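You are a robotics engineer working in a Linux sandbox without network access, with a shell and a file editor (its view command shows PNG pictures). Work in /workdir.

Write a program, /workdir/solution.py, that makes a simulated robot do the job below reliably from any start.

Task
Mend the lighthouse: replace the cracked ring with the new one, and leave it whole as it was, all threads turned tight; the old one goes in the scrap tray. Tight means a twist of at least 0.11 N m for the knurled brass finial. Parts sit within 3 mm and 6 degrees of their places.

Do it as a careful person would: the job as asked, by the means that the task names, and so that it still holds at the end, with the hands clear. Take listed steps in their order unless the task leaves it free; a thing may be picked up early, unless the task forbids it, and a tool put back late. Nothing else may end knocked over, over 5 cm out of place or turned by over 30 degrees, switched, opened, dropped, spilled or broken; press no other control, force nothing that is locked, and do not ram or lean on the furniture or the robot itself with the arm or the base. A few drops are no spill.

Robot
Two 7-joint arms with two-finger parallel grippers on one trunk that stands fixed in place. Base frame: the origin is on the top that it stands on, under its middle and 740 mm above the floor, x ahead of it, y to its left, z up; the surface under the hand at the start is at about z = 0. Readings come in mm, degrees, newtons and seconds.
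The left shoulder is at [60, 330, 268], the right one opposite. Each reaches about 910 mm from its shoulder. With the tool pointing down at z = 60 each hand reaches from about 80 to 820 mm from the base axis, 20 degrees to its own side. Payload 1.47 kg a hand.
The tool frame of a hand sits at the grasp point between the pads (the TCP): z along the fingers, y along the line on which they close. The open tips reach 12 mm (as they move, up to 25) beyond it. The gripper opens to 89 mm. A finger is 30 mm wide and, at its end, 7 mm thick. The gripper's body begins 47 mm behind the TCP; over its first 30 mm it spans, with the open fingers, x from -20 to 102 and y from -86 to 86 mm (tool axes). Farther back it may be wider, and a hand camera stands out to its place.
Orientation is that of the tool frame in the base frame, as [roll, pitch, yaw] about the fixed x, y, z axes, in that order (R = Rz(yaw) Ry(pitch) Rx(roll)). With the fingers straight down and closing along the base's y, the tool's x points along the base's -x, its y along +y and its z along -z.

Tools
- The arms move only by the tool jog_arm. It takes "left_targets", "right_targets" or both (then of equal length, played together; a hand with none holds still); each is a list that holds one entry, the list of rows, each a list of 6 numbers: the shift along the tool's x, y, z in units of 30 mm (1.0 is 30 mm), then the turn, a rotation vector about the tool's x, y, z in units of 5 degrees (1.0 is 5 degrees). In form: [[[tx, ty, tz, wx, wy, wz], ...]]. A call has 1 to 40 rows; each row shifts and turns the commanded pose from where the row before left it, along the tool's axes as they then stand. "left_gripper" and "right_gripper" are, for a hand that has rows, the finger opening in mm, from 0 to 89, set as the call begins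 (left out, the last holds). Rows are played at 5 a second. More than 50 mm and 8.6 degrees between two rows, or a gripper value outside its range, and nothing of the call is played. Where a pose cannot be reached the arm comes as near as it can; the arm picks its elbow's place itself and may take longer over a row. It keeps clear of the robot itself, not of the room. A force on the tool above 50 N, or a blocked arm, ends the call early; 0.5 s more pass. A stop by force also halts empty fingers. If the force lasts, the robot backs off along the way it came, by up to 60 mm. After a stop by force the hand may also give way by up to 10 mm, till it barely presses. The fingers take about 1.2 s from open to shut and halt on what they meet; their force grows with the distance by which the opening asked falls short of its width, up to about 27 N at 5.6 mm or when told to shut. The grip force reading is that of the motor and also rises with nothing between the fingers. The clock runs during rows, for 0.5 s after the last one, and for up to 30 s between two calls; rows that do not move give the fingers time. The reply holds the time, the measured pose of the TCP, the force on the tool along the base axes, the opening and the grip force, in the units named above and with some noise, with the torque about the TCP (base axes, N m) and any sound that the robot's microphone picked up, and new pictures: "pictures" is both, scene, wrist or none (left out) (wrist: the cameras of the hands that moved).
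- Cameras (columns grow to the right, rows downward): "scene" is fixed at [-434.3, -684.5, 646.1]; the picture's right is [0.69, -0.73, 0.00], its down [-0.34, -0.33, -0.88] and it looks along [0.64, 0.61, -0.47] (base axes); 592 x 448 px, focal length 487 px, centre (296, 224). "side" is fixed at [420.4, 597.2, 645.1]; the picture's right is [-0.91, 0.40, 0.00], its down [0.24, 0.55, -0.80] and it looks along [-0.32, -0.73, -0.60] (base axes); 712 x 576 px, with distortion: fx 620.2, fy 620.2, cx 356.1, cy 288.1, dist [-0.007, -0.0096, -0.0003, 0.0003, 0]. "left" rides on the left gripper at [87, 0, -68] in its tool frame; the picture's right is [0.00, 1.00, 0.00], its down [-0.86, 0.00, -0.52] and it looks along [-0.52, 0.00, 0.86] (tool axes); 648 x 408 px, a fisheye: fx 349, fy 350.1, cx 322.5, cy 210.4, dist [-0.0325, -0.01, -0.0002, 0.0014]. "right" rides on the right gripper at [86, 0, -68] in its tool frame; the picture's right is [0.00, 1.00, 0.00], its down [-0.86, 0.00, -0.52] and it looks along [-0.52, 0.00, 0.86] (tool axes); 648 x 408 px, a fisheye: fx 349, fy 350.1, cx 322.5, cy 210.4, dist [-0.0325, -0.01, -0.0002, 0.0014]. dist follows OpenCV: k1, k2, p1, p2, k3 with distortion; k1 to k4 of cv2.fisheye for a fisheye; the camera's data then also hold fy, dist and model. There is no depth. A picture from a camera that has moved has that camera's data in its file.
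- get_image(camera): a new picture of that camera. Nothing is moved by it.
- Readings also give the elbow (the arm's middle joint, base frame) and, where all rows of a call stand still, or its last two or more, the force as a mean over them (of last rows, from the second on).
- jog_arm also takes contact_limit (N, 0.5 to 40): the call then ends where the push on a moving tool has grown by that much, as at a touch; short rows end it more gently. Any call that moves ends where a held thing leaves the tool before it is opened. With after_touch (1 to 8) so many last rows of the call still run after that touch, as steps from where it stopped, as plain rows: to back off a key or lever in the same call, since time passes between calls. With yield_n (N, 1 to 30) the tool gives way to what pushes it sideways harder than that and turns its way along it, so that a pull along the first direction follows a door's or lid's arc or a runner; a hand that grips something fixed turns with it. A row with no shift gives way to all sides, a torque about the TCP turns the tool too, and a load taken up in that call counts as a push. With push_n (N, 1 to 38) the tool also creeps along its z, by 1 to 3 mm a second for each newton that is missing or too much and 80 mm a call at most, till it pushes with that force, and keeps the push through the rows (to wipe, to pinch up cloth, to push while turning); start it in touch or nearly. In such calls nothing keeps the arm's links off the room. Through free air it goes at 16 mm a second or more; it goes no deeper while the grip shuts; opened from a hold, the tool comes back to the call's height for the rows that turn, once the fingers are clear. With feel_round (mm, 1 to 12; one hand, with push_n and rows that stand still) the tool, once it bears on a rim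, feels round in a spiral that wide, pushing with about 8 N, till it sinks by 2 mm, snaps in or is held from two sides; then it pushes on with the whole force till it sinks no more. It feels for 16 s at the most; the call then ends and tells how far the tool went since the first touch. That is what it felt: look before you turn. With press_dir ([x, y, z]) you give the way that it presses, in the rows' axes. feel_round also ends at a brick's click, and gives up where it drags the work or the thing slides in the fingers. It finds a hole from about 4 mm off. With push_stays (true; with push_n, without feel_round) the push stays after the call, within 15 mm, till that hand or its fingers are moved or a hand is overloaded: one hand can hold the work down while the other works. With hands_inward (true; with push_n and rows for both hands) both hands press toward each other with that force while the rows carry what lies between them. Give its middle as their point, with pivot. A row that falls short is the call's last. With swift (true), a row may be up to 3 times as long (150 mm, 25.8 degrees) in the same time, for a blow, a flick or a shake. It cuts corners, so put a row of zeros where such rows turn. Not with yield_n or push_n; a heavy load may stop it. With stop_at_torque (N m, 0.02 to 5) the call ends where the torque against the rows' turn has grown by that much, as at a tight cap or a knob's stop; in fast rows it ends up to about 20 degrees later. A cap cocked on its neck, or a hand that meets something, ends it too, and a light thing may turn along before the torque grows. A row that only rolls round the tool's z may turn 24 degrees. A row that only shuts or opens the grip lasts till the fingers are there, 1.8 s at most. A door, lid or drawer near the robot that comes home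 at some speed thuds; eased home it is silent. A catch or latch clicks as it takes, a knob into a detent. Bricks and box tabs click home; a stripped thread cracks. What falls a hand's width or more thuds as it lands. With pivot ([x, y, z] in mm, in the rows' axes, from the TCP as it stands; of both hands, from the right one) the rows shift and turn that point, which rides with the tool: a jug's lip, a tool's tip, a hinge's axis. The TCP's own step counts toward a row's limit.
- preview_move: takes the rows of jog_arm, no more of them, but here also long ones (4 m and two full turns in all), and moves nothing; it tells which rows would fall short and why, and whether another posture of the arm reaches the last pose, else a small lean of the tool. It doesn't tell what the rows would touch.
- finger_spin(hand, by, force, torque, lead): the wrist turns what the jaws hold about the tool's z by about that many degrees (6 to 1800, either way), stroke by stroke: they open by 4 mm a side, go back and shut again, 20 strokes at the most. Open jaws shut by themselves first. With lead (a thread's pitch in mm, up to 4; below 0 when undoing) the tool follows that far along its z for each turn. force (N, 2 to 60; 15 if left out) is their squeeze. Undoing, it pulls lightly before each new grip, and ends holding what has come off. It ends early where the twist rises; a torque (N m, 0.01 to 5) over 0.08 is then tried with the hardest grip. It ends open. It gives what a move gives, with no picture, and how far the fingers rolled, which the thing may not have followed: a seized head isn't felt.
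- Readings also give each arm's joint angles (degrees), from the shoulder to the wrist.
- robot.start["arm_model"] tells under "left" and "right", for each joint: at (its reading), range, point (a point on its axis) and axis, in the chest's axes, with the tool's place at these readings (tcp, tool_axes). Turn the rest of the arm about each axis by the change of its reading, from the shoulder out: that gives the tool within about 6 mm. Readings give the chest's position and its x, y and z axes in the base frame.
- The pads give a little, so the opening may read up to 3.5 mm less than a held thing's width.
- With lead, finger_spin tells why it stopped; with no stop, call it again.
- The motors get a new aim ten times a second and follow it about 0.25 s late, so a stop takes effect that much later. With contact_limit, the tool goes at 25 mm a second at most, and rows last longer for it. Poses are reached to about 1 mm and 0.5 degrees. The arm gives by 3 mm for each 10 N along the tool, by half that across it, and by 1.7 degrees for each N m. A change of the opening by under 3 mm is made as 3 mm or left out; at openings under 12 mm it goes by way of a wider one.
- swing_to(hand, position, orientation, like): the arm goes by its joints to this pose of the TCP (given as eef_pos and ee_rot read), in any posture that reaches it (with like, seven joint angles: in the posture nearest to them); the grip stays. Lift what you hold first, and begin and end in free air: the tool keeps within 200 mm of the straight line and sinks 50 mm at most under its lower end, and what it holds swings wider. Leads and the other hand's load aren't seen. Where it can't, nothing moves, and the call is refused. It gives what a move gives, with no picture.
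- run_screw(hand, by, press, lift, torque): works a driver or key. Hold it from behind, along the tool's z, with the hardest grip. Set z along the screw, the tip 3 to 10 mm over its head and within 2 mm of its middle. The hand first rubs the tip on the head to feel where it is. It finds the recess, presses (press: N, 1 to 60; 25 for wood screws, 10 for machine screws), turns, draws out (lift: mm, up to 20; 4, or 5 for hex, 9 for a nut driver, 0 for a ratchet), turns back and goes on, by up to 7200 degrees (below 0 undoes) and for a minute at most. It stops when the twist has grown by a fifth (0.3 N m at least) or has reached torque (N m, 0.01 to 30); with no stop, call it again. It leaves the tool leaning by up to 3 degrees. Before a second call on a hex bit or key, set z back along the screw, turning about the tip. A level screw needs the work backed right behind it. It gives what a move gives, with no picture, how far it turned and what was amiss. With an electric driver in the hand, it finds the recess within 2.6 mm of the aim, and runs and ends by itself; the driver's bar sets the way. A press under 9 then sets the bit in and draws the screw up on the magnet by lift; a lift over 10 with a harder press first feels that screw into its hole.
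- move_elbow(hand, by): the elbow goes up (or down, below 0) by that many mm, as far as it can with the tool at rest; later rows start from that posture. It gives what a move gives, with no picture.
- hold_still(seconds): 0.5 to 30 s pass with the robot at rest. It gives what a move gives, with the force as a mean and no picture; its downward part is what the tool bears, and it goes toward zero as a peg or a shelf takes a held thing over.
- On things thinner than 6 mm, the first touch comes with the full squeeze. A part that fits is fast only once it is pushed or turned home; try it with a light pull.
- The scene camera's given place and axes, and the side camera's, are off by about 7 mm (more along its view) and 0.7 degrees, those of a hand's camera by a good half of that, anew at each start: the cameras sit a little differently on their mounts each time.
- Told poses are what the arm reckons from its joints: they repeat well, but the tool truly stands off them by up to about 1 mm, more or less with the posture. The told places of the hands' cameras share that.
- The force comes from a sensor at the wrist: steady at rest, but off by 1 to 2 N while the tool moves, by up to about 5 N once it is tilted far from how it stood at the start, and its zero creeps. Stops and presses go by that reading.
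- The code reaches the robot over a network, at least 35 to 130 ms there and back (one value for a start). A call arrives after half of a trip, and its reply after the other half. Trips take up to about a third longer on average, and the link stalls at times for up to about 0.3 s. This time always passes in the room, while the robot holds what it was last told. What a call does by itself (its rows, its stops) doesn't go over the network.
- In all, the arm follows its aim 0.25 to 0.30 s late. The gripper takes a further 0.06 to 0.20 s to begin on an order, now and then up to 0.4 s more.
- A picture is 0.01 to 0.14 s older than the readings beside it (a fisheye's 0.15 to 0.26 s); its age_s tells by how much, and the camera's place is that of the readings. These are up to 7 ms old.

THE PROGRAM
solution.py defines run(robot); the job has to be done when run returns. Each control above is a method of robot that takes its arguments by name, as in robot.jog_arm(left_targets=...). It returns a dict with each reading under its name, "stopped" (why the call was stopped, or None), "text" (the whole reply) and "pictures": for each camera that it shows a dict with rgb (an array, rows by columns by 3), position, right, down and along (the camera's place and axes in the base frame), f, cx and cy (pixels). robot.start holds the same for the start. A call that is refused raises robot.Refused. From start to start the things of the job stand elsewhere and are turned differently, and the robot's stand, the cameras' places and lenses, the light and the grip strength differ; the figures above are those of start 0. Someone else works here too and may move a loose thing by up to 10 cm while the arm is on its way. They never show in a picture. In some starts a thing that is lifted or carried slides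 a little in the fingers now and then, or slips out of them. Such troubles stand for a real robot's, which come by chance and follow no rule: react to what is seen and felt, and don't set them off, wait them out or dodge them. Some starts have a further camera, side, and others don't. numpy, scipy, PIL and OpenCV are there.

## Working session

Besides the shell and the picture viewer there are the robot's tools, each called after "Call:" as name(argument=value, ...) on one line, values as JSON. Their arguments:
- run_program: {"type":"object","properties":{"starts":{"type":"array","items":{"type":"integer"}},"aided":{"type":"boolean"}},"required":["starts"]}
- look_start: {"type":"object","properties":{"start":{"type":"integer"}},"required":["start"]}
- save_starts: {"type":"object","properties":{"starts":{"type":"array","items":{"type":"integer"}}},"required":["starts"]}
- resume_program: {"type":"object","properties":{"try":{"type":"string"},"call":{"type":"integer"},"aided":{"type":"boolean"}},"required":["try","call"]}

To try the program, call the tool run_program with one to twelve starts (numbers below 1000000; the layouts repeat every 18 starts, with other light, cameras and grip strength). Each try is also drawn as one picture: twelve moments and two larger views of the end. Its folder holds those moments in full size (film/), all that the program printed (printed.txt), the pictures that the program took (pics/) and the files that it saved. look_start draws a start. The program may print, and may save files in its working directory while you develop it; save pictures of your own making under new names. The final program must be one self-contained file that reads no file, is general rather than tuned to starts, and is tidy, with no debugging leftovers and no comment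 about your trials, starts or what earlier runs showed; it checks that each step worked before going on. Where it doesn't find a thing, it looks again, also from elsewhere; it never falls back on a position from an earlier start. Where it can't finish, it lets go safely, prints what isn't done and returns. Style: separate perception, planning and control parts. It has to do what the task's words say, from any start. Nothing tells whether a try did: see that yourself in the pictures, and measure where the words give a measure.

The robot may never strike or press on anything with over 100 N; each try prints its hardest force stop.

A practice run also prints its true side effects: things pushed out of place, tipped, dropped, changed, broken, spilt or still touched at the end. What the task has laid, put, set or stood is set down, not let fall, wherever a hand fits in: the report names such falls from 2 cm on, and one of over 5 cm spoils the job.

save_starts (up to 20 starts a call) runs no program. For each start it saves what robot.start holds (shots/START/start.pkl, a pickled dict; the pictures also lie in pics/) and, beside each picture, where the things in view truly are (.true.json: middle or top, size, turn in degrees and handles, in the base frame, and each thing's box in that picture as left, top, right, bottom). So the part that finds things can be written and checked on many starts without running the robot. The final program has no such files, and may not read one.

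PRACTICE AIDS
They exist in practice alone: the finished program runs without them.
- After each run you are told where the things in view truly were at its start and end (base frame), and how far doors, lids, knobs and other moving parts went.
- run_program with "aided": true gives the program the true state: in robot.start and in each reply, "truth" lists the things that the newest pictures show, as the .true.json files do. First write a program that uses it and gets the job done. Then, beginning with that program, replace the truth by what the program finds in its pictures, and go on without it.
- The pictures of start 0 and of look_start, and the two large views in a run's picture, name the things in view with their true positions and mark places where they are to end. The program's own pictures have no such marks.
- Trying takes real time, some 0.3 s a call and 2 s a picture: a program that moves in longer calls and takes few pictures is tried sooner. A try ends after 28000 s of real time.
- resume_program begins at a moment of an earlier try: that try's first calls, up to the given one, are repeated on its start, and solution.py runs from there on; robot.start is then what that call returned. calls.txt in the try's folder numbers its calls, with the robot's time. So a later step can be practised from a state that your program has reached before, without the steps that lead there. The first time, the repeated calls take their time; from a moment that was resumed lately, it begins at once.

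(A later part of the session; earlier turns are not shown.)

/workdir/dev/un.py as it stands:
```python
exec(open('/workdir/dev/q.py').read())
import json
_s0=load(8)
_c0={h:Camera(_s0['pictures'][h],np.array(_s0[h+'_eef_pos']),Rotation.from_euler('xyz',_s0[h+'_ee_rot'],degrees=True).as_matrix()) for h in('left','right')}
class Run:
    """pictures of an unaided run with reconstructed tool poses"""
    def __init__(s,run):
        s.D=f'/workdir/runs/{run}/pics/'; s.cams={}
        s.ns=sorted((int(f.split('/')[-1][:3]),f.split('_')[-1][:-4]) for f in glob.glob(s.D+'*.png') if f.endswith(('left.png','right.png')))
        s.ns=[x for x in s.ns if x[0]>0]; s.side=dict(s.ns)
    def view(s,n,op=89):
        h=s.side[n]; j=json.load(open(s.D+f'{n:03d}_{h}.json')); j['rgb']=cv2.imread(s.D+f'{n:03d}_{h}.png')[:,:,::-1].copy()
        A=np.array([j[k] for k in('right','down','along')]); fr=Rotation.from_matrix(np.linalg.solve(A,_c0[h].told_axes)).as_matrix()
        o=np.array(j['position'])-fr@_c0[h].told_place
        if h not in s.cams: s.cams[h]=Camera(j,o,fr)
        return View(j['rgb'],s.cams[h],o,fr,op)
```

```bash
cd /workdir && cat src/f_job.py
```

```text
# ======================================================================================
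# Control: the job
# ======================================================================================

SEEN, SURE = 0.2, 0.55        # agreements: enough where a thing is expected, and where it is not
ATTEMPTS = 8                  # for each step
NUDGES = np.vstack([np.zeros((2, 3)), circle(1.0, n=4), circle(2.2, n=6), circle(4.0, n=10)])
WRINGING = ((0.09, 45), (0.125, 21), (0.15, 15), (0.15, 15))    # N m, and the turn within which each is due


class Job:
    """Does the steps in their order. Each step looks, acts and checks, and can be taken up again."""

    def __init__(self, robot):
        self.setbacks = (Trouble, robot.Refused, ValueError, cv2.error)     # the last two from fits to poor pictures
        self.arms = [Arm(robot, side) for side in SHOULDERS]
        self.scene = Scene()
        self.planner = Planner(self.scene, self.arms, self.can_do)
        self.window_yaw = None    # of the cracked ring as it sat
        self.reseated = []        # parts that were taken off again because they sat high or askew
        self.tight = False

    def steps(self):
        scene = self.scene
        return [(self.survey,)] \
            + [(self.bring, part, 'table') for part in reversed(scene.upper)] \
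            + [(self.bring, scene.old, 'tray')] \
            + [(self.bring, part, 'rod') for part in [scene.new] + scene.upper] \
            + [(self.tighten,), (self.check_scrap,)]

    def attempt(self, step, *arguments):
        for _ in range(ATTEMPTS):
            try:
                self.back_off()
                return step(*arguments)
            except self.setbacks as trouble:
                print(f'Trying again: {trouble}.')
        raise Trouble('a step failed too often')

    def unfinished(self):
        scene = self.scene
        wanted = [(scene.old, 'tray', 'in the scrap tray')] \
            + [(part, 'rod', 'on the lighthouse') for part in [scene.new] + scene.upper]
        return [f'the {part.name} is not {words}' for part, where, words in wanted if part.where != where] \
            + ([] if self.tight else ['the finial has not been tightened'])

    # ---- moving about

    def rest(self, arm):
        goal = self.planner.resting(arm)
        away = np.linalg.norm(arm.origin - goal.point) > 10 or abs(arm.stance.az - goal.az) > 10
        if away and not flipped(arm.joints):
            routes = list(self.planner.routes(arm, goal))
            arm.go(next(filter(arm.reaches, routes), routes[0]))
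            arm.lift_elbow()
        if flipped(arm.joints):
            arm.swing(goal)

    def make_way_for(self, arm):
        for other in self.arms:
            if other is not arm:
                self.rest(other)

    def can_do(self, visit):
        self.make_way_for(visit.arm)
        stances = self.planner.route(visit.arm, visit.ready) + visit.stances()[1:]
        return visit.arm.reaches(stances + [stances[-1].at_height(max(LOW_WAY, visit.ready.point[2]))])

    @contextmanager
    def trying(self, visit):
        """Remember the visit if it goes wrong, so that the planner looks for another way."""
        self.planner.failed.append(visit)
        yield
        self.planner.failed.pop()

    def travel(self, visit, opening=None):
        self.make_way_for(visit.arm)
        with self.trying(visit):
            visit.arm.go(self.planner.route(visit.arm, visit.ready), None if visit.arm.part else opening)
        if flipped(visit.arm.joints):
            raise Trouble(f'the {visit.arm.side} wrist has turned inside out')
        visit.arm.lift_elbow()

    def back_off(self):
        """Bring a hand that is in among things back to free air; it lets go of what it has not taken."""
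        for arm in self.arms:
            if arm.way_out is not None:
                if arm.part is None:
                    arm.set_fingers(max(arm.opening + 12, 36))
                self.come_out(arm)
            if flipped(arm.joints):
                self.rest(arm)

    def come_out(self, arm):
        if arm.part and gap(arm.origin, self.scene.rock.place) < 25:
            arm.relieve()
            if not arm.slide(arm.way_out.point[2], 5.0):
                raise Trouble(f'the {arm.part.name} does not come off the rod')
        elif arm.part:
            arm.go([arm.stance.at_height(arm.way_out.point[2])])
        else:
            arm.go([replace(arm.stance, point=arm.way_out.point)])
        arm.way_out = None

    # ---- looking

    def look(self, arm):
        """A new picture; the hold of a held part is read from it, and the part is then left out."""
        view = arm.look()
        if arm.part:
            hold, score = (fit_slid if arm.part.kind is FINIAL else fit_held)(view, arm.hold)
            if score > 0.3:
                arm.hold = hold
            view.hide(arm.part.shape, *arm.hold.pose(view.origin, view.frame))
        elif arm.origin[2] > 150:
            self.scene.table.add(view)
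        return view

    def locate(self, view, thing, reach=16.0):
        """Renew the place of a thing from a picture that should show it; returns how far it has moved."""
        yaws = thing.yaw + np.arange(-30, 31, 10) if thing.lean % 180 else None
        seen = fit_resting([view], thing.shape, thing.place, reach, thing.lean, yaws)
        moved = gap(seen.place, thing.place)
        if seen.score < (SEEN if moved < 3 else SURE):
            if cover(view, thing.shape, thing.place) > 0.7 or hidden(view.position, thing.place):
                return 0.0
            thing.where = 'lost'
            raise Trouble(f'the {thing.name} is not where it was')
        thing.place, thing.yaw = seen.place, seen.yaw
        return moved

    def find(self, thing, views=()):
        """Look from one place after another till two pictures from different sides agree on the thing."""
        around = [] if thing.place is None else [thing.place + 70 * heading(a) for a in (0, 120, 240)]
        spots = [(spot, []) for spot in around + [at((300, y), 0) for y in (0, 260, -260, 520, -520)]]
        views, hints = list(views), []
        others = self.scene.blocks([thing] + ([] if thing.kind is None else [self.scene.tray]))
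        rests = thing.kind.rests if thing.shaken else [0]
        for _ in range(16):
            while spots and not views:
                spot, eyes = spots.pop(0)
                visit = self.planner.lookout(self.arms, spot, HIGH_WAY, eyes=eyes)
                if visit:
                    self.travel(visit, 89)
                    views.append(self.look(visit.arm))
            if not views:
                break
            view, doubts = views.pop(0), []
            for seen in search(view, thing.shape, rests):
                if seen.score < SURE or hidden(view.position, seen.place, others):
                    continue
                eyes = [eye for place, eye in hints if gap(seen.place, place) < 35]
                if any(parallax(seen.place, view.position, eye) > 10 for eye in eyes):
                    thing.where = 'tray' if self.scene.in_tray(seen.place) else 'table'
                    thing.place = at(seen.place, TRAY_FLOOR if thing.where == 'tray' else 0)
                    thing.yaw, thing.lean = seen.yaw, seen.lean
                    return
                hints.append((seen.place, view.position))
                doubts.append((seen.place, eyes + [view.position]))
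            spots = doubts + spots
        raise Trouble(f'the {thing.name} is nowhere to be seen')

    def find_on_rod(self, part):
        """Whether a part that went missing over the rod has slid down it."""
        rock = self.scene.rock
        if part.kind is None or part.place is None or gap(part.place, rock.place) > 25:
            return False
        for view in self.close_views(self.arms, rock.place, 200, 2):
            self.locate(view, rock)
            if fit_on_rod(view, part.shape, rock.place, part.kind.seat).score > 0.35:
                part.where, part.shaken = 'rod', False
                return True
        return False

    def close_views(self, arms, place, z, count):
        """Pictures of a place from one side after another."""
        eyes = []
        while len(eyes) < count:
            visit = self.planner.lookout(arms, place, z, (35, 70), eyes)
            if visit is None:
                return
            self.travel(visit, 89)
            eyes.append(visit.eye)
            yield self.look(visit.arm)

    def inspect(self, part):
        """See which way up a part lies that may have tipped over."""
        visit = self.planner.lookout(self.arms, part.place, 120, (35, 70))
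        if visit is None:
            raise Trouble(f'no hand gets near the {part.name}')
        self.calibrate(visit.arm)
        views = list(self.close_views([visit.arm], part.place, 120, 3))
        seen = fit_any_rest(views, part.shape, part.place, 20, part.kind.rests) if views else None
        if seen is None or seen.score < SEEN:
            part.where = 'lost'
            self.scene.shunned.append(Block(part.place, 20, 30))
            raise Trouble(f'the {part.name} does not show from close by')
        part.place, part.yaw, part.lean, part.shaken = seen.place, seen.yaw, seen.lean, bool(seen.lean)

    def recover(self, thing):
        if not self.find_on_rod(thing):
            self.find(thing)
            if thing.shaken:
                self.inspect(thing)

    def survey(self):
        """Bring both hands to rest and find the lighthouse, the tray and the new ring."""
        scene = self.scene
        leftward = sum(arm.origin[1] for arm in self.arms) > 0
        for arm in self.arms if leftward else self.arms[::-1]:
            self.rest(arm)
        views = [self.look(arm) for arm in self.arms]
        for thing in (scene.rock, scene.tray, scene.new):
            if thing.where == 'lost':
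                self.find(thing, views)
        visit = self.planner.lookout(self.arms, scene.rock.place, HIGH_WAY)
        if visit:
            self.travel(visit)
            self.locate(self.look(visit.arm), scene.rock, 30)

    def calibrate(self, arm):
        """Find how the hand's camera sits on its mount, from pictures of the lighthouse from all sides."""
        if arm.camera.calibrated:
            return
        rock, visit = self.scene.rock, self.planner.sweep([arm], +1)
        first = visit.ready.at_height(200)
        stops = [self.planner.lookout([arm], rock.place, z, (aside,)) for z, aside in ((310, 0), (200, 100))] \
            + [replace(visit, ready=replace(first, az=first.az + share * visit.sweep)) for share in (0, 1, 0.5)]
        views = []
        for stop in filter(None, stops):
            self.travel(stop, 89)
            views.append(self.look(arm))
        stack = [part.kind for part in self.scene.stack()]
        rock.where = 'lost'       # it is searched for anew if the pictures do not bear it out
        rock.place = calibrate(views, rock.place, stack[-2:] if FINIAL in stack else stack[-1:])
        rock.where = 'table'

    def read_windows(self, ring):
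        """The yaw of a ring's windows, from as many sides as it takes to be sure."""
        votes, on_rod = np.zeros(90), ring.where == 'rod'
        for view in self.close_views(self.arms, self.scene.place_of(ring), 185 if on_rod else 130, 4):
            self.locate(view, self.scene.rock if on_rod else ring)
            votes += window_votes(view, self.scene.place_of(ring))
            if window_yaw(votes) is not None:
                return window_yaw(votes)
        print(f'The windows of the {ring.name} could not be made out.')
        return 0.0

    # ---- taking and putting

    def holding(self):
        """The arm that holds a part, or None."""
        return next((arm for arm in self.arms if arm.part), None)

    def bring(self, part, where):
        """Get a part onto the table, into the tray or onto the rod, from wherever it is."""
        scene = self.scene
        for _ in range(16):
            if part.where == where:
                return
            arm = self.holding()
            lost = [thing for thing in [scene.rock, scene.tray] + scene.parts if thing.where == 'lost']
            if arm and (arm.part is not part or where == 'table'):
                self.deliver(arm, 'table')
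            elif lost:
                self.recover(lost[0])
            elif arm:
                self.deliver(arm, where)
            elif not self.fetch(part, where):
                self.make_room(part)
        raise Trouble(f'the {part.name} has not got to its place')

    def make_room(self, part):
        """Move away one of the loose parts that keep the fingers from this one, which may have leant on it."""
        if not any(self.fetch(other, 'table') for other in self.scene.neighbours(part)):
            raise Trouble(f'no hand can get at the {part.name}')
        self.deliver(self.holding(), 'table')
        if part.shaken:
            self.inspect(part)

    def fetch(self, part, where):
        """Take a part that is to go there; tells whether a hand could get at it."""
        scene = self.scene
        if part is scene.old and self.window_yaw is None:
            self.window_yaw = self.read_windows(part)
        visit, relaying = self.planner.pick(part, where)
        if visit and part is scene.new and where == 'rod' and not relaying:
            part.twist = self.read_windows(part) - self.window_yaw
            visit, relaying = self.planner.pick(part, where)
        if visit is None:
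            return False
        self.calibrate(visit.arm)
        visit.arm.relaying = relaying
        with self.trying(visit):
            self.take(visit, part)
        return True

    def deliver(self, arm, where):
        """Put the held part there, or else on the table to be taken anew."""
        part = arm.part
        visit = None if where == 'table' or arm.relaying else self.planner.put(arm, part, where)
        if visit is None:
            part.relays += where != 'table'
            visit, where = self.planner.park(arm, part, for_both=where != 'table'), 'table'
        with self.trying(visit):
            if where == 'rod':
                self.thread_on(visit)
            else:
                self.set_down(visit, where)

    def sight(self, view, part):
        """Where a part that is about to be taken stands. Glare may hide one on the rod; the fingers will tell."""
        self.locate(view, self.scene.rock if part.where == 'rod' else part)
        place = self.scene.place_of(part)
        if part.where == 'rod':
            seen = fit_on_rod(view, part.shape, self.scene.rock.place, part.kind.seat)
            if seen.score > SEEN and seen.place[2] > part.kind.seat + 1.5:
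                place = at(place, seen.place[2])
        yaw = bar_yaw(view, part.kind.bars, place) if part.kind.bars and not part.lean else None
        if yaw is not None:
            part.note_bars(yaw)
        return place

    def missed(self, part):
        """Note that a part is not where or not as the fingers expected it."""
        part.where, part.place, part.shaken = 'lost', at(self.scene.place_of(part), 0), True
        return Trouble(f'the fingers missed the {part.name}')

    def take(self, visit, part):
        """Go down round a part, grip it and lift it clear."""
        arm, kind = visit.arm, part.kind
        self.travel(visit, kind.width + kind.spare)
        place = self.sight(self.look(arm), part)
        if gap(place, visit.place) > 25:
            raise Trouble(f'the {part.name} has been moved')
        visit = make_visit(arm, place, part.where, visit.hold, visit.goal.az, visit.sweep)
        self.go_in(visit)
        if part.where != 'rod':
            self.locate(self.look(arm), part, 8)
            place = part.place
        if visit.sweep:
            hold = self.unscrew(visit)
        else:
            arm.trim(visit.hold.stance(place, visit.goal.az))
            hold = visit.hold.taken(place, arm.origin, arm.frame)
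            if not arm.shut_on(kind):
                raise self.missed(part)
        arm.part, arm.hold, arm.taken_at = part, hold, arm.stance.az
        part.where, part.lean = 'hand', 0.0
        self.come_out(arm)

    @staticmethod
    def go_in(visit):
        """From ready to the goal, slowly wherever the hand may touch something."""
        arm = visit.arm
        arm.trim(visit.ready, 2.0)
        arm.way_out = visit.ready
        if arm.feel(visit.goal) and arm.origin[2] > visit.goal.point[2] + 2.5:
            raise Trouble('the hand touched something on its way down')

    def let_go(self, arm, where, wider):
        arm.set_fingers(arm.part_with(where).kind.width + wider)
        self.come_out(arm)

    def set_down(self, visit, where):
        """Stand the held part on the table or in the tray."""
        arm, part, scene, place = visit.arm, visit.arm.part, self.scene, visit.place
        self.travel(visit)
        view = self.look(arm)
        if where == 'tray':
            if self.locate(view, scene.tray, 24) > 30:
                raise Trouble('the tray has been moved')
            place = at(scene.tray.place, TRAY_FLOOR)
        elif shows_something(view, place, 50):
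            scene.shunned.append(Block(place, 30, 30))
            raise Trouble('the spot on the table is taken')
        visit = make_visit(arm, place, where, arm.hold, visit.goal.az)
        self.go_in(replace(visit, goal=visit.goal.shifted((15 if part.shaken else 7) * UP)))
        if not arm.feel(visit.goal.shifted(-8 * UP), 1.2, 2.5):
            raise Trouble(f'the {part.name} met nothing to stand on')
        arm.relieve()
        self.let_go(arm, where, 11 if where == 'tray' else 16)
        if part.shaken:
            part.where = 'lost'
        else:
            self.locate(self.look(arm), part)

    def thread_on(self, visit):
        """Lower the held part over the rod onto its seat; the finial is started on its thread."""
        arm, part = visit.arm, visit.arm.part
        self.travel(visit)
        if not any(self.enter(visit, nudge) for nudge in NUDGES):
            arm.relaying = True
            raise Trouble(f'the {part.name} does not go onto the rod')
        if visit.sweep:
            self.catch_thread(visit)
            return
        seated = arm.height_for(part.kind.seat)
        if arm.slide(seated - 6, 1.2, 6.0) or arm.origin[2] > seated + 4:
            raise Trouble(f'the {part.name} does not come down on its seat')
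        self.let_go(arm, 'rod', part.kind.spare)
        high = self.sight(self.look(arm), part)[2] > part.kind.seat + 3
        if (high or abs(wrap(part.twist, part.kind.period)) > 5.5) and part not in self.reseated:
            self.reseated.append(part)
            self.fetch(part, 'rod')
            raise Trouble(f'the {part.name} did not look seated')

    def enter(self, visit, nudge):
        """Try to get the held part over the rod, this far beside the aim; tells whether it went on."""
        arm, part = visit.arm, visit.arm.part
        if not nudge.any():
            self.aim(arm, part, visit.goal.az)
        above = arm.hold.stance(at(self.scene.rock.place + nudge, ROD_TOP + 5), visit.goal.az)
        arm.way_out = above.shifted(19 * UP)
        arm.trim(above)
        arm.slide(arm.height_for(ROD_TOP - 12), 1.2, 4.0)
        depth = arm.height_for(ROD_TOP) - arm.origin[2]
        if visit.sweep:
            entered = depth > 1.5
        else:
            entered = depth > 8 and arm.slide(arm.height_for(part.kind.seat + 7), 5.0)
        if not entered:
            self.come_out(arm)
        return entered

    def aim(self, arm, part, az):
        """Hover over the rod till a picture shows the held part upright above it."""
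        for _ in range(3):
            self.locate(self.look(arm), self.scene.rock)
            if arm.relaying:
                raise Trouble(f'the {part.name} has slid in the fingers')
            ready = make_visit(arm, self.scene.seat(part), 'rod', arm.hold, az).ready
            if gap(ready.point, arm.origin) < 4 and abs(ready.tilt - arm.stance.tilt) < 3:
                return
            arm.go([ready])

    def check_scrap(self):
        """See that the cracked ring still lies in the tray."""
        scene = self.scene
        self.bring(scene.old, 'tray')
        visit = self.planner.lookout(self.arms, scene.tray.place, LOW_WAY)
        if visit:
            self.travel(visit, 89)
            view = self.look(visit.arm)
            if min(cover(view, thing.shape, thing.place) for thing in (scene.tray, scene.old)) < 0.4:
                scene.tray.where = scene.old.where = 'lost'
                raise Trouble('the tray or the cracked ring has been moved')

    # ---- the finial

    def roll_back(self, arm, goal):
        """Let go of the finial and bring the open hand round to where the next stroke begins."""
        if arm.opening < FINIAL.width + 8 or abs(goal.az - arm.stance.az) > 3:
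            rise = goal.point[2] - arm.origin[2] + arm.push[2] / PUSH_STIFFNESS
            arm.roll(goal.az - arm.stance.az, rise, FINIAL.width + 12)
        arm.trim(goal, 1.1)

    def stroke(self, arm, angle, **settings):
        """Grip the finial and turn it, never pulling, which would turn the lighthouse along.

        Tells whether a stop ended the turn.
        """
        stopped = arm.roll(angle, min(0.0, THREAD_PITCH * angle / 360), 0, **settings)
        if not arm.grips(FINIAL):
            arm.set_fingers(0)
        if not arm.grips(FINIAL):
            raise self.missed(self.scene.finial)
        return stopped

    @staticmethod
    def centred(arm, goal):
        """A hand that turns off the rod's axis is pulled aside by twice its error; this makes up for it."""
        pulled = np.hypot(*arm.push[:2]) > 1.5
        return goal.shifted(at(arm.origin - goal.point, 0) / 2) if pulled else goal

    @staticmethod
    def comes_off(arm):
        """Pull lightly at the gripped finial; tells whether it came up."""
        return arm.slide(arm.origin[2] + 7, 1.0, 4.0)

    def unscrew(self, visit):
        """Undo the finial stroke by stroke till it can be lifted; returns its hold."""
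        arm, goal = visit.arm, visit.goal
        lead = THREAD_PITCH * visit.sweep / 360
        for z in visit.place[2] + np.arange(0, 9.5, lead):
            self.roll_back(arm, goal.at_height(min(z, THREAD_START) + FINIAL.grip[1]))
            self.stroke(arm, visit.sweep)
            goal = self.centred(arm, goal)
            if z + lead > THREAD_START - 0.1:
                arm.set_fingers(FINIAL.squeeze)
                arm.relieve()
                hold = visit.hold.taken(at(goal.point, THREAD_START), arm.origin, arm.frame)
                if self.comes_off(arm):
                    return hold
        raise Trouble('the finial does not come off')

    def catch_thread(self, visit):
        """Give the held finial its first turn, and let go only if it then withstands a light pull."""
        arm = visit.arm
        arm.roll(visit.sweep, THREAD_PITCH * visit.sweep / 360, stop_at_torque=0.1)
        if self.comes_off(arm):
            arm.relaying = True
            raise Trouble('the finial has not caught its thread')
        self.let_go(arm, 'rod', 13)

    def tighten(self):
        """Run the finial down its thread till it bears, then turn it tight."""
        scene, finial = self.scene, self.scene.finial
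        self.bring(finial, 'rod')
        if scene.rock.where == 'lost':
            self.find(scene.rock)
        visit = self.planner.sweep([arm for arm in self.arms if arm.camera.calibrated], -1)
        arm = visit.arm
        self.travel(visit, FINIAL.width + 12)
        self.sight(self.look(arm), finial)
        visit = make_visit(arm, scene.seat(finial) - UP, 'rod', visit.hold, visit.goal.az, visit.sweep)
        self.go_in(visit)
        goal, twist, turns = visit.goal, 0.0, 0.0
        while turns < 8 and not twist:
            self.roll_back(arm, goal)
            bears = self.stroke(arm, visit.sweep, stop_at_torque=0.06)
            turns += max(goal.az - arm.stance.az, 45) / 360
            if bears:
                twist = self.wring(arm, goal)
            else:
                goal = self.centred(arm, goal)
        arm.set_fingers(FINIAL.width + 12)
        self.come_out(arm)
        if self.sight(self.look(arm), finial)[2] > FINIAL.seat + 2.5:
            raise Trouble('the finial has not come down on the roof')
        if twist <= TIGHT:
            raise Trouble('the finial does not get tight')
        print(f'The finial bore a twist of {twist} N m.')
        self.tight = True

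    def wring(self, arm, goal):
        """Turn the finial on slowly against rising torques; returns the greatest that it bore."""
        borne = 0.0
        for torque, angle in WRINGING:
            self.roll_back(arm, goal)
            if not self.stroke(arm, -angle, step=1.5, stop_at_torque=torque):
                return borne
            borne = torque
        # The hand springs back after a stop, so the last turn has none.
        self.roll_back(arm, goal)
        self.stroke(arm, -10, step=2.5)
        return borne

    def wind_up(self):
        """Set down whatever a hand still holds and bring both hands clear."""
        for arm in self.arms:
            try:
                if arm.part and arm.way_out and gap(arm.origin, self.scene.rock.place) < 25:
                    self.let_go(arm, 'rod', arm.part.kind.spare)
                if arm.part:
                    self.attempt(self.bring, arm.part, 'table')
                self.attempt(self.rest, arm)
            except self.setbacks as trouble:
                print(f'The {arm.side} hand could not be brought to rest: {trouble}.')


def run(robot):
    job = Job(robot)
    try:
        for step in job.steps():
            job.attempt(*step)
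    except Trouble as trouble:
        print(f'Giving up: {trouble}.')
    job.wind_up()
    missing = job.unfinished()
    print('Not done: ' + '; '.join(missing) + '.' if missing else 'The lighthouse is mended.')
```

```bash
cd /workdir && cat src/b_models.py && cat dev/e222b.py dev/e222c.py && cat dev/log.py && cat build.sh && cat dev/k6.py
```

```text
# ======================================================================================
# Models of the things
# ======================================================================================

@dataclass(frozen=True)
class Shape:
    """A round thing as the camera sees it; profiles are (radius, height) pairs."""
    colour: str
    profile: tuple            # outline of the coloured body
    marks: tuple = ()         # circles that show on its top
    framed: bool = False      # pale trim lies round the colour, so its edges are told by hue
    flats: tuple = (0, 0)     # half lengths of the straight sides of an oblong thing
    bare: float = 0.0         # radius within which the colour is missing

    @property
    def radius(self):
        return max(r for r, _ in self.profile) + min(self.flats)

    @property
    def height(self):
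        return max(z for _, z in self.profile)

    def body(self):
        points = np.vstack([circle(r, z, 90) for r, z in self.profile])
        return points + np.sign(points) * at(self.flats, 0)

    def resting(self, place, lean, yaw):
        """Origin and axes of the thing when it rests at this place, leaning toward yaw."""
        frame = Rotation.from_euler('yz', [lean, yaw], degrees=True).as_matrix()
        if not lean:
            return place, frame
        return place - at(self.height / 2 * frame[:, 2], (self.body() @ frame[2]).min()), frame


@dataclass(frozen=True)
class Bars:
    """Upright bars, evenly spaced round a part, that show how it is turned."""
    count: int
    radius: float
    heights: tuple
    side: int                 # they stand out on the side toward the camera (1) or on the far side (-1)


@dataclass(frozen=True)
class Kind:
    """A part of the lighthouse and the way in which it is held."""
    shape: Shape
    seat: float               # height of its underside in the finished lighthouse
    width: float              # finger opening when it is held
    grip: tuple               # middle of its underside in the tool frame: x, z
    tilt: float = 0.0         # lean of the hand while the part is upright
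    period: float = 360.0     # turn after which it looks the same
    spare: float = 16.0       # how much wider than it the fingers open to take it
    shallow: tuple = ()       # tilts of the hand for grips that get it out of a tight spot
    rests: tuple = (0, 90)    # leans at which it may come to lie after a fall
    squeeze: float = 0.0      # opening asked to carry it; shutting on a pointed top would shoot it out
    bars: Bars = None


SEA = Shape('blue', ((69.9, 9.8),), bare=56)
TRAY = Shape('grey', ((8, 25),), framed=True, flats=(57, 47))
RING = Kind(Shape('red', ((27.5, 0), (23.5, 30)), ((23.5, 30), (3.5, 30))),
            seat=52, width=52.5, grip=(-7.5, 29.9), tilt=-30, period=90, spare=20,
            shallow=(0, -20, 20), rests=(0, 97.6, 180))
GALLERY = Kind(Shape('dark', ((26, 0), (28.8, 2.3), (28.6, 20)), ((3.5, 7.4),)),
               seat=82, width=57.5, grip=(0, 24.4), bars=Bars(24, 28.1, (11, 12, 16, 17), -1))
LANTERN = Kind(Shape('yellow', ((17.3, 4.8), (16.8, 28)), ((16.8, 28), (3.5, 28)), framed=True),
               seat=89, width=34.9, grip=(0, 39.4), bars=Bars(8, 17.5, (12, 14, 16, 18, 20), 1))
ROOF = Kind(Shape('green', ((23.9, 0), (23.9, 9), (6, 20)), ((23.9, 9), (3.5, 20))),
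            seat=117, width=47.7, grip=(0, 24.7), rests=(0, 90, 148, 180), squeeze=44.5)
FINIAL = Kind(Shape('yellow', ((11.2, 4.1), (11.2, 14.1), (0.3, 22)), ((11.2, 14.1),)),
              seat=137, width=22.9, grip=(0, 27.5), rests=(0, 90, 144), squeeze=20.2)

ROCK_STEPS = ((75, 12), (57, 26))           # radius and height of its rim and of its island
ROD_TOP = 146.0
THREAD_PITCH, THREAD_START = 1.0, 143.0     # the finial's underside lies there before it is screwed on
TIGHT = 0.11                  # N m
TRAY_FLOOR = 4.0
WINDOW_HEIGHTS = np.arange(12.0, 18.5)
TILTS = (-60.0, 25.0)         # between these the hand's body stays off the table


def hand_frame(az, tilt):
    """Tool axes with the fingers down and the camera toward az; tilt leans the wrist that way."""
    return Rotation.from_euler('yxz', [-tilt, 180, az], degrees=True).as_matrix()


@dataclass(frozen=True)
class Stance:
    """A pose of the tool. az is not wrapped: less the arm's bearing, it is the wrist's roll."""
    point: np.ndarray
    az: float
    tilt: float = 0.0

    @property
    def frame(self):
        return hand_frame(self.az, self.tilt)

    @property
    def wrist(self):
        return self.point - 200 * self.frame[:, 2]

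    def shifted(self, by):
        return replace(self, point=self.point + by)

    def at_height(self, z):
        return replace(self, point=at(self.point, z))


@dataclass(frozen=True)
class Hold:
    """How a part lies in the fingers."""
    kind: Kind
    offset: np.ndarray        # middle of its underside, in the tool frame
    tilt: float               # of the hand, at which the part is upright
    lean: float = 0.0         # of a fallen part where it is taken or set down, toward the camera's side

    @staticmethod
    def usual(kind):
        return Hold(kind, np.array([kind.grip[0], 0, kind.grip[1]]), kind.tilt)

    @staticmethod
    def shallow(kind, tilt):
        """With the finger tips high enough to pass over the rim of the rock."""
        tips = ROCK_STEPS[0][1] + 2 + 15 * abs(np.sin(np.radians(tilt)))
        return Hold(kind, tip_reach(kind.width) * UP - tips * hand_frame(0, tilt)[2], tilt)

    @staticmethod
    def sideways(kind, lean, tilt):
        """Of a fallen part, by its widest belt; None where the pads do not get down to that."""
        origin, frame = kind.shape.resting(np.zeros(3), lean, 0)
        belt = origin + frame[:, 2] * np.mean([z for r, z in kind.shape.profile if r > 0.8 * kind.shape.radius])
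        hand, aside = hand_frame(0, tilt), -4 * np.sign(lean)
        depth = min((belt[2] - 2 - 15 * abs(hand[2, 0]) - aside * hand[2, 0]) / -hand[2, 2], 10)
        offset = (origin - belt) @ hand + [aside, 0, tip_reach(kind.width) - depth]
        return Hold(kind, offset, tilt - lean, lean) if depth >= 4 else None

    def righted(self):
        """The hold for setting a fallen part down on its next rest toward upright, and the lean that is left over."""
        due = np.sign(self.lean) * (self.kind.rests[1] if abs(self.lean) > self.kind.rests[1] else 0)
        lean = np.clip(self.tilt + due, *TILTS) - self.tilt
        return replace(self, lean=lean), abs(lean - due)

    def clears_rod(self):
        """Whether the rod's tip misses the palm while the part is on its seat."""
        x, _, z = self.offset + (ROD_TOP - self.kind.seat) * hand_frame(0, self.tilt)[2]
        return z > -46 or x > 32

    def pose(self, origin, frame):
        """Origin and axes of the part, given those of the tool."""
        return origin + frame @ self.offset, frame @ hand_frame(0, self.tilt).T

    def stance(self, place, az):
        """The stance in which the part rests at this place."""
        origin = self.kind.shape.resting(place, self.lean, az)[0] if self.lean else place
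        return Stance(origin - hand_frame(az, self.tilt + self.lean) @ self.offset, az, self.tilt + self.lean)

    def taken(self, place, origin, frame):
        """The hold that comes about when a tool at this pose shuts on a part at this place."""
        return self.righted()[0] if self.lean else replace(self, offset=(place - origin) @ frame * [1, 0, 1])


def tip_reach(opening):
    """How far the finger tips stand out beyond the TCP."""
    return 12.7 + 55 * (np.sqrt(1 - ((opening / 2 - 8.9) / 55) ** 2) - 0.7643)


def finger_pieces(opening):
    """Corners of the fingers and their links in the tool frame, as convex pieces."""
    tip = tip_reach(opening)
    pad = ((15, 0, tip), (15, 8, tip), (15, 0, tip - 42), (15, 11, tip - 42))
    shank = ((9, 8, tip - 8), (11, 20, tip - 38), (11, 0, -47), (11, 22, -47))
    link = ((13, 0, tip - 42), (13, 24, tip - 42), (13, 0, -47), (13, 44, -47))
    return [np.array([[sx * x, side * (opening / 2 + out), z] for x, out, z in piece for sx in (-1, 1)])
            for piece in (pad, shank, link) for side in (-1, 1)]


def box_points(xs, ys, zs, spacing=22.0):
    lines = [np.linspace(low, high, int(np.ceil((high - low) / spacing)) + 1) for low, high in (xs, ys, zs)]
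    return np.stack(np.meshgrid(*lines), -1).reshape(-1, 3)


def hand_points(opening):
    """Points that span the fingers, the gripper, its camera and the wrist, in the tool frame."""
    return np.vstack(finger_pieces(opening)
                     + [box_points((-20, 20), (-86, 86), (-47, -47)), box_points((40, 104), (-32, 32), (-77, -50))]
                     + [circle(42 if z > -90 else 50, z, 12) for z in range(-76, -260, -25)])


@dataclass(frozen=True)
class Block:
    """Something that the hand keeps clear of: an upright cylinder or a rounded box."""
    place: np.ndarray         # middle of its underside
    radius: float
    height: float
    flats: tuple = (0, 0)
    yaw: float = 0.0

    def level_distance(self, points):
        q = (points - self.place) @ turned(self.yaw) if self.yaw else points - self.place
        return np.linalg.norm(np.maximum(abs(q[..., :2]) - self.flats, 0), axis=-1) - self.radius

    def distance(self, points):
        level = self.level_distance(points)
        upright = abs(points[..., 2] - self.place[2] - self.height / 2) - self.height / 2
        return np.hypot(np.maximum(level, 0), np.maximum(upright, 0)) + np.minimum(np.maximum(level, upright), 0)


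SHOULDERS = {'left': at((60, 330), 0), 'right': at((60, -330), 0)}
ROBOT_BLOCKS = [Block(at((0, 0), 0), 45, 80), Block(at((-18, 0), 80), 4, 20, (92, 24))] \
    + [Block(at((-9 - 18 * k, 0), 100 + 75 * k), 20, 75) for k in range(4)] \
    + [Block(shoulder, 62, 330) for shoulder in SHOULDERS.values()]

import pickle
np.set_printoptions(suppress=True, precision=0, linewidth=200)
def run(robot):
    class R:
        Refused = robot.Refused
        def __getattr__(s, n): return getattr(robot, n)
    r = R()
    r.start = dict(robot.hold_still(seconds=0.5), pictures={h: robot.get_image(camera=h)['pictures'][h] for h in SHOULDERS}, arm_model=pickle.load(open('/workdir/shots/0/start.pkl', 'rb'))['arm_model'])
    job = Job(r); sc = job.scene; L = job.arms[0]
    print(L.stance, L.joints, L.elbow, L.opening)
    sc.table.bare[10:] = 1
    sc.rock.where, sc.rock.place = 'table', at((240, 250), 0)
    sc.tray.where, sc.tray.place = 'table', at((210, 540), 0)
    sc.old.where, sc.old.place = 'tray', at((210, 540), 4); sc.new.where = 'rod'
    for p, xy in zip(sc.upper, ((540, 310), (400, 509), (200, 28), (421, 370))): p.where, p.place = 'table', at(xy, 0)
    job.rest(L)
    print('rest', L.reply['t'], L.stance, L.joints, L.elbow)
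    j = L.joints
    like = np.r_[j[:4], wrap(j[4] + 180), -j[5], wrap(j[6] + 180)]
    for radius, z in ((340, 400), (280, 350), (240, 320)):
        goal = Stance(L.shoulder + radius * heading(5) + z * UP, 5)
        try:
            L.go([goal]); j = L.joints
            like = np.r_[j[:4], wrap(j[4] + 180), -j[5], wrap(j[6] + 180)]
            print('at', L.reply['t'], L.stance, j)
            L.reply = robot.swing_to(hand='left', position=goal.point.tolist(), orientation=Rotation.from_matrix(goal.frame).as_euler('xyz', degrees=True).tolist(), like=like.tolist())
            print('swung', L.reply['t'], L.stance, L.joints, [l for l in L.reply['text'].split('\n') if not l.startswith(('left_', 'right_', 'chest'))]); break
        except (robot.Refused, Trouble) as e: print('no:', radius, str(e)[:300])

RESUME = ('', 0)
def _steps(self):
    sc = self.scene; L = self.arms[0]
    print('joints', L.joints)
    sc.rock.where, sc.rock.place = 'table', at((240, 250), 0)
    sc.tray.where, sc.tray.place, sc.tray.yaw = 'table', at((210, 540), 0), -85
    sc.new.where, sc.new.place = 'table', at((270, 378), 0)
    for p, xy, t in zip(sc.upper, ((540, 310), (400, 509), (200, 28), (421, 370)), (-8, 19, -71, 0)): p.where, p.place, p.twist = 'table', at(xy, 0), t
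    sc.old.where = 'hand'; L.part, L.hold = sc.old, Hold.usual(RING); self.window_yaw = 0.0
    for n in (16, 21, 27, 32, 37, 43, 52, 57, 61, 265, 270):
        try:
            import json; D = '/workdir/runs/053_start222/pics/'; j = json.load(open(D + f'{n:03d}_left.json'))
        except OSError: continue
        A = np.array([j[k] for k in ('right', 'down', 'along')]); fr = Rotation.from_matrix(np.linalg.solve(A, L.camera.told_axes)).as_matrix()
        sc.table.add(View(cv2.imread(D + f'{n:03d}_left.png')[:, :, ::-1].copy(), L.camera, np.array(j['position']) - fr @ L.camera.told_place, fr, 89))
    self.look(self.arms[1])
    return _steps0(self)[5:]
Job.steps = _steps


# ---------------- dev logging ----------------
import pickle, sys, time, traceback
_L = open('log.txt', 'w', buffering=1); _S = {'n': 0, 'truth': {}, 'job': None}
np.set_printoptions(suppress=True, precision=1, linewidth=200)
_TN = {'red': ('new ring', 'cracked ring'), 'dark': ('railed gallery',), 'green': ('lighthouse roof',), 'blue': ('lighthouse rock',), 'grey': ('mayak scrap',)}
def _log(*a): print(*a, file=_L)
def _who(k=2): return '<'.join(f.name for f in traceback.extract_stack()[::-1][k:k + 4] if not f.name.startswith('_') and f.name not in ('attempt', 'do', 'run'))
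def _true(shape, near):
    names = _TN.get(shape.colour) or (('lighthouse lantern',) if shape.framed else ('knurled brass finial',))
    out = []
    for n in names:
        t = _S['truth'].get(n)
        if t:
            p = np.array(t.get('centre', t.get('top')), float)
            p[2] = 0 if shape.colour in ('blue', 'grey') else p[2] - shape.height / 2
            out.append((np.linalg.norm(p - near), p, t))
    return min(out, key=lambda o: o[0])[1:] if out else (None, None)
class _Robot:
    def __init__(s, r): s._r = r; s.start = r.start; s.Refused = r.Refused; s.n = 0
    def __getattr__(s, name):
        f = getattr(s._r, name)
        def call(**k):
            r = f(**k); s.n += 1
            if name == 'get_image':
                _S['truth'] = {t['name']: t for t in r.get('truth') or []}; _S['pic'] = r['pictures'][k['camera']]
            elif name == 'preview_move':
                if 'fall short' in r['text']: _log(s.n, '  preview no:', r['text'].replace('\n', ' ')[:150])
            elif name != 'hold_still' or 'look' not in _who():
                h = 'left' if 'left_targets' in k else 'right' if 'right_targets' in k else k.get('hand', _S.get('h')); _S['h'] = h
                extra = [l for l in r['text'].split('\n') if not l.startswith(('left', 'right', 'chest', 't:', 'truth'))]
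                _log(s.n, r['t'], h[0], _who(), r[h + '_eef_pos'], r[h + '_ee_rot'], 'F', r[h + '_contact_force'], 'T', r[h + '_ft_torque'][2], 'op', r[h + '_opening'], r[h + '_finger_force'], 'J', np.int32(r[h + '_joint angles']).tolist(), 'E', np.int32(np.array(r[h + '_elbow'])[:2] - SHOULDERS[h][:2]).tolist(), (r['stopped'] or '')[:70], *[e[:110] for e in extra if 'leant' in e or ('hardest' in e and e != _S.get('hp') and not _S.update(hp=e)) or 'sound' in e or 'thud' in e or 'hear' in e or 'micro' in e])
            return r
        return call
_look0 = Arm.look
def _look(self):
    v = _look0(self); c = self.camera
    pic = dict(_S['pic']); pic['rgb'] = cv2.imencode('.png', v.rgb)[1]
    pickle.dump(dict(pic=pic, pose=(v.origin, v.told_frame), opening=self.opening, truth=list(_S['truth'].values()), tag=_who(), side=self.side, cam=(c.place, c.axes, c.lean, c.tint), part=self.part and self.part.name, hold=self.part and (self.hold.offset, self.hold.tilt)), open(f"shot_{_S['n']:03d}.pkl", 'wb'))
    _log('PIC', _S['n'], _who()); _S['n'] += 1
    return v
Arm.look = _look
_fu0, _fh0, _wy0 = fit_resting, fit_held, window_yaw
def fit_resting(view, shape, near, *a, **k):
    s = _fu0(view, shape, near, *a, **k)
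    if 'calibrate' not in _who() and ('search' not in _who() or s.score > 0.5):
        p, t = _true(shape, s.place)
        _log('   fit', shape.colour, s.place, f'{s.score:.2f} moved {gap(s.place, near):.1f}' + (f' lean {s.lean} to {s.yaw:.0f}' if s.lean else ''), '' if p is None else f"err {s.place - p} tilt {t.get('tilt')} yaw {t.get('yaw')}")
    return s
def fit_held(view, last):
    h, s = _fh0(view, last); shape = last.kind.shape
    o = h.pose(view.origin, view.frame)[0]; p, t = _true(shape, o)
    _log('   held', shape.colour, h.offset, f'{h.tilt:.1f} score {s:.2f} change', h.offset - last.offset, '' if p is None else f"err {(o - p) @ view.frame} tilt {t.get('tilt')} yaw {t.get('yaw')}")
    return h, s
_fs0 = fit_slid
def fit_slid(view, last):
    h, s = _fs0(view, last); shape = last.kind.shape
    o = h.pose(view.origin, view.frame)[0]; p, t = _true(shape, o)
    _log('   held', shape.colour, h.offset, f'{h.tilt:.1f} score {s:.2f} change', h.offset - last.offset, '' if p is None else f"err {(o - p) @ view.frame} tilt {t.get('tilt')} yaw {t.get('yaw')}")
    return h, s
def window_yaw(votes):
    y = _wy0(votes); _log('   windows', y, votes.max().round(3), votes[abs(wrap(np.arange(90) - np.argmax(votes), 90)) > 15].max().round(3)); return y
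_fr0 = fit_on_rod
def fit_on_rod(view, shape, foot, lowest):
    s = _fr0(view, shape, foot, lowest); p, t = _true(shape, s.place)
    _log('   onrod', shape.colour, s.place, f'{s.score:.2f}', '' if p is None else f"err {s.place - p} tilt {t.get('tilt')} yaw {t.get('yaw')}")
    return s
_ch0 = Planner.choose
def _choose(self, options, most=np.inf):
    t = time.process_time(); o = _ch0(self, options, most)
    _log('   plan', _who(), len(options), f'{time.process_time() - t:.1f}s', o and [f'{v.arm.side[0]} {v.place[:2].round()} roll {v.goal.az - v.arm.bearing(v.place):.0f} tilt {v.goal.tilt:.0f} sw {v.sweep} c {v.cost:.1f}+{self.posture_cost(v, self.scene.room()):.1f}' for v in o[0]], o and o[1])
    return o
Planner.choose = _choose
RESUME = None
_steps0 = Job.steps
class _P(pickle.Pickler):
    def persistent_id(s, o):
        if isinstance(o, _Robot): return 'robot'
        if isinstance(o, type) and globals().get(o.__name__) is o: return o.__name__
        if isinstance(o, (Kind, Shape)): return next((n for n in ('RING', 'GALLERY', 'LANTERN', 'ROOF', 'FINIAL', 'SEA', 'TRAY') if globals()[n] is o), None) or next(n + '.shape' for n in ('RING', 'GALLERY', 'LANTERN', 'ROOF', 'FINIAL') if globals()[n].shape is o)
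        if isinstance(o, dict) and 'text' in o: return 'reply'
def _steps(self):
    first = 0
    if RESUME:
        u = pickle.Unpickler(open(f'/workdir/runs/{RESUME[0]}/state_{RESUME[1]:02d}.pkl', 'rb'))
        u.persistent_load = lambda k, r=self.arms[0].robot: r if k == "robot" else r.start if k == 'reply' else eval(k)
        self.__dict__.update(u.load()); self.planner = Planner(self.scene, self.arms, self.can_do); first = RESUME[1]
    for k, step in list(enumerate(_steps0(self)))[first:]:
        _log('STEP', k, step[0].__name__, *[getattr(a, 'name', a) for a in step[1:]], 'after call', self.arms[0].robot.n)
        _P(open(f'state_{k:02d}.pkl', 'wb')).dump({a: b for a, b in self.__dict__.items() if a not in ('planner', 'robot')})
        yield step
Job.steps = _steps
_run0, _print0 = run, print
def print(*a, **k):
    _print0(*a, **k)
    if 'file' not in k: _print0('PRINT', *a, file=_L)
def run(robot):
    t = time.time(); r = _Robot(robot)
    if RESUME: r.start = dict(robot.hold_still(seconds=0.5), pictures={h: robot.get_image(camera=h)['pictures'][h] for h in SHOULDERS}, arm_model=pickle.load(open('/workdir/shots/0/start.pkl', 'rb'))['arm_model'])
    try: _run0(r)
    finally: print('calls', r.n, 'pics', _S['n'], 'real', round(time.time() - t))
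#!/bin/bash
cd /workdir
python3 - "$@" <<'P'
import glob,sys
s='\n\n\n'.join(open(f).read().strip('\n') for f in sorted(glob.glob('src/[a-z]_*.py')))+'\n'
for extra in sys.argv[1:]: s+=open(f'dev/{extra}.py').read()
open('solution.py','w').write(s)
compile(s,'solution.py','exec')
print(len(s.split('\n')),'lines')
P
import glob,pickle
from types import SimpleNamespace as NS
for f in sorted(glob.glob('/workdir/src/[a-d]_*.py')): exec(open(f).read())
np.set_printoptions(suppress=True,precision=0,linewidth=200)
S=pickle.load(open('/workdir/shots/0/start.pkl','rb'))
ch=Chain(S['arm_model']['left'],np.array(S['chest position'])); sh=SHOULDERS['left']
a=np.array([109,-19,-92,84,161,-95,-159.]); b=np.array([76,-49,-45,110,-34,106,37.])
P=np.array([ch.pose(j)[2] for j in np.linspace(a,b,21)]); print('direct swing deviation',np.linalg.norm(P-P[0],axis=1).max())
for j in ([0,-25,0,113,0,90,0],[0,-25,0,113,0,0,0],[0,-25,0,135,0,0,0],[0,-40,0,140,0,0,0],[0,-40,0,150,0,0,0],[0,-40,0,150,0,-30,0],[0,-40,0,150,0,30,0],[0,-30,0,140,0,0,0],[0,-30,0,140,0,30,0],[0,-30,0,140,0,-30,0],[0,-30,0,140,90,-30,-90],[0,-30,0,140,180,-30,-180]):
    p,ax,o,f=ch.pose(np.array(j,float)); print(j,'elbow',p[3]-sh,'wrist',p[5]-sh,'tcp',o-sh,'axis',f[:,2]*100)
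```

```bash
cd /workdir && grep -l "finial has left\|finial has slid" runs/*/printed.txt | tr '\n' ' '; echo; cat dev/q66.py; ls runs/053_start218 | head -20; cat runs/053_start218/printed.txt | head -30
```

```text
runs/026_start1/printed.txt runs/027_start110/printed.txt runs/033_start144/printed.txt runs/033_start146/printed.txt runs/033_start148/printed.txt runs/033_start150/printed.txt runs/034_start148/printed.txt runs/034_start151/printed.txt runs/034_start152/printed.txt runs/034_start153/printed.txt runs/034_start154/printed.txt runs/034_start156/printed.txt runs/035_start148/printed.txt runs/035_start160/printed.txt runs/035_start162/printed.txt runs/035_start163/printed.txt runs/036_start166/printed.txt runs/038_start185/printed.txt runs/040_start185/printed.txt runs/044_start204/printed.txt runs/044_start205/printed.txt runs/044_start210/printed.txt runs/044_start211/printed.txt runs/051_start189/printed.txt runs/051_start208/printed.txt runs/053_start218/printed.txt 
exec(open('/workdir/dev/un.py').read())
R=Run(sys.argv[1])
for n,h in R.ns:
    if n<int(sys.argv[2]): continue
    j=json.load(open(R.D+f'{n:03d}_{h}.json'))
    A=np.array([j[k] for k in('right','down','along')]); fr=Rotation.from_matrix(np.linalg.solve(A,_c0[h].told_axes)).as_matrix()
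    o=np.array(j['position'])-fr@_c0[h].told_place
    az=azimuth(np.cross(UP,fr[:,1])); tilt=np.degrees(np.arctan2(-fr[:,2]@heading(az),-fr[2,2]))
    print(n,h[0],j.get('time_s',j.get('t')),o.round(),f'roll {wrap(az-azimuth(o-SHOULDERS[h])):.0f} tilt {tilt:.0f}')
calls.txt
film
film.png
pics
printed.txt
solution.py
Trying again: the finial has left the fingers.
Trying again: the finial is nowhere to be seen.
Trying again: the finial is nowhere to be seen.
Trying again: the finial is nowhere to be seen.
Trying again: the finial is nowhere to be seen.
Trying again: the finial is nowhere to be seen.
Trying again: the finial is nowhere to be seen.
Trying again: the finial is nowhere to be seen.
Giving up: a step failed too often.
Not done: the cracked ring is not in the scrap tray; the new ring is not on the lighthouse; the finial is not on the lighthouse; the finial has not been tightened.
```

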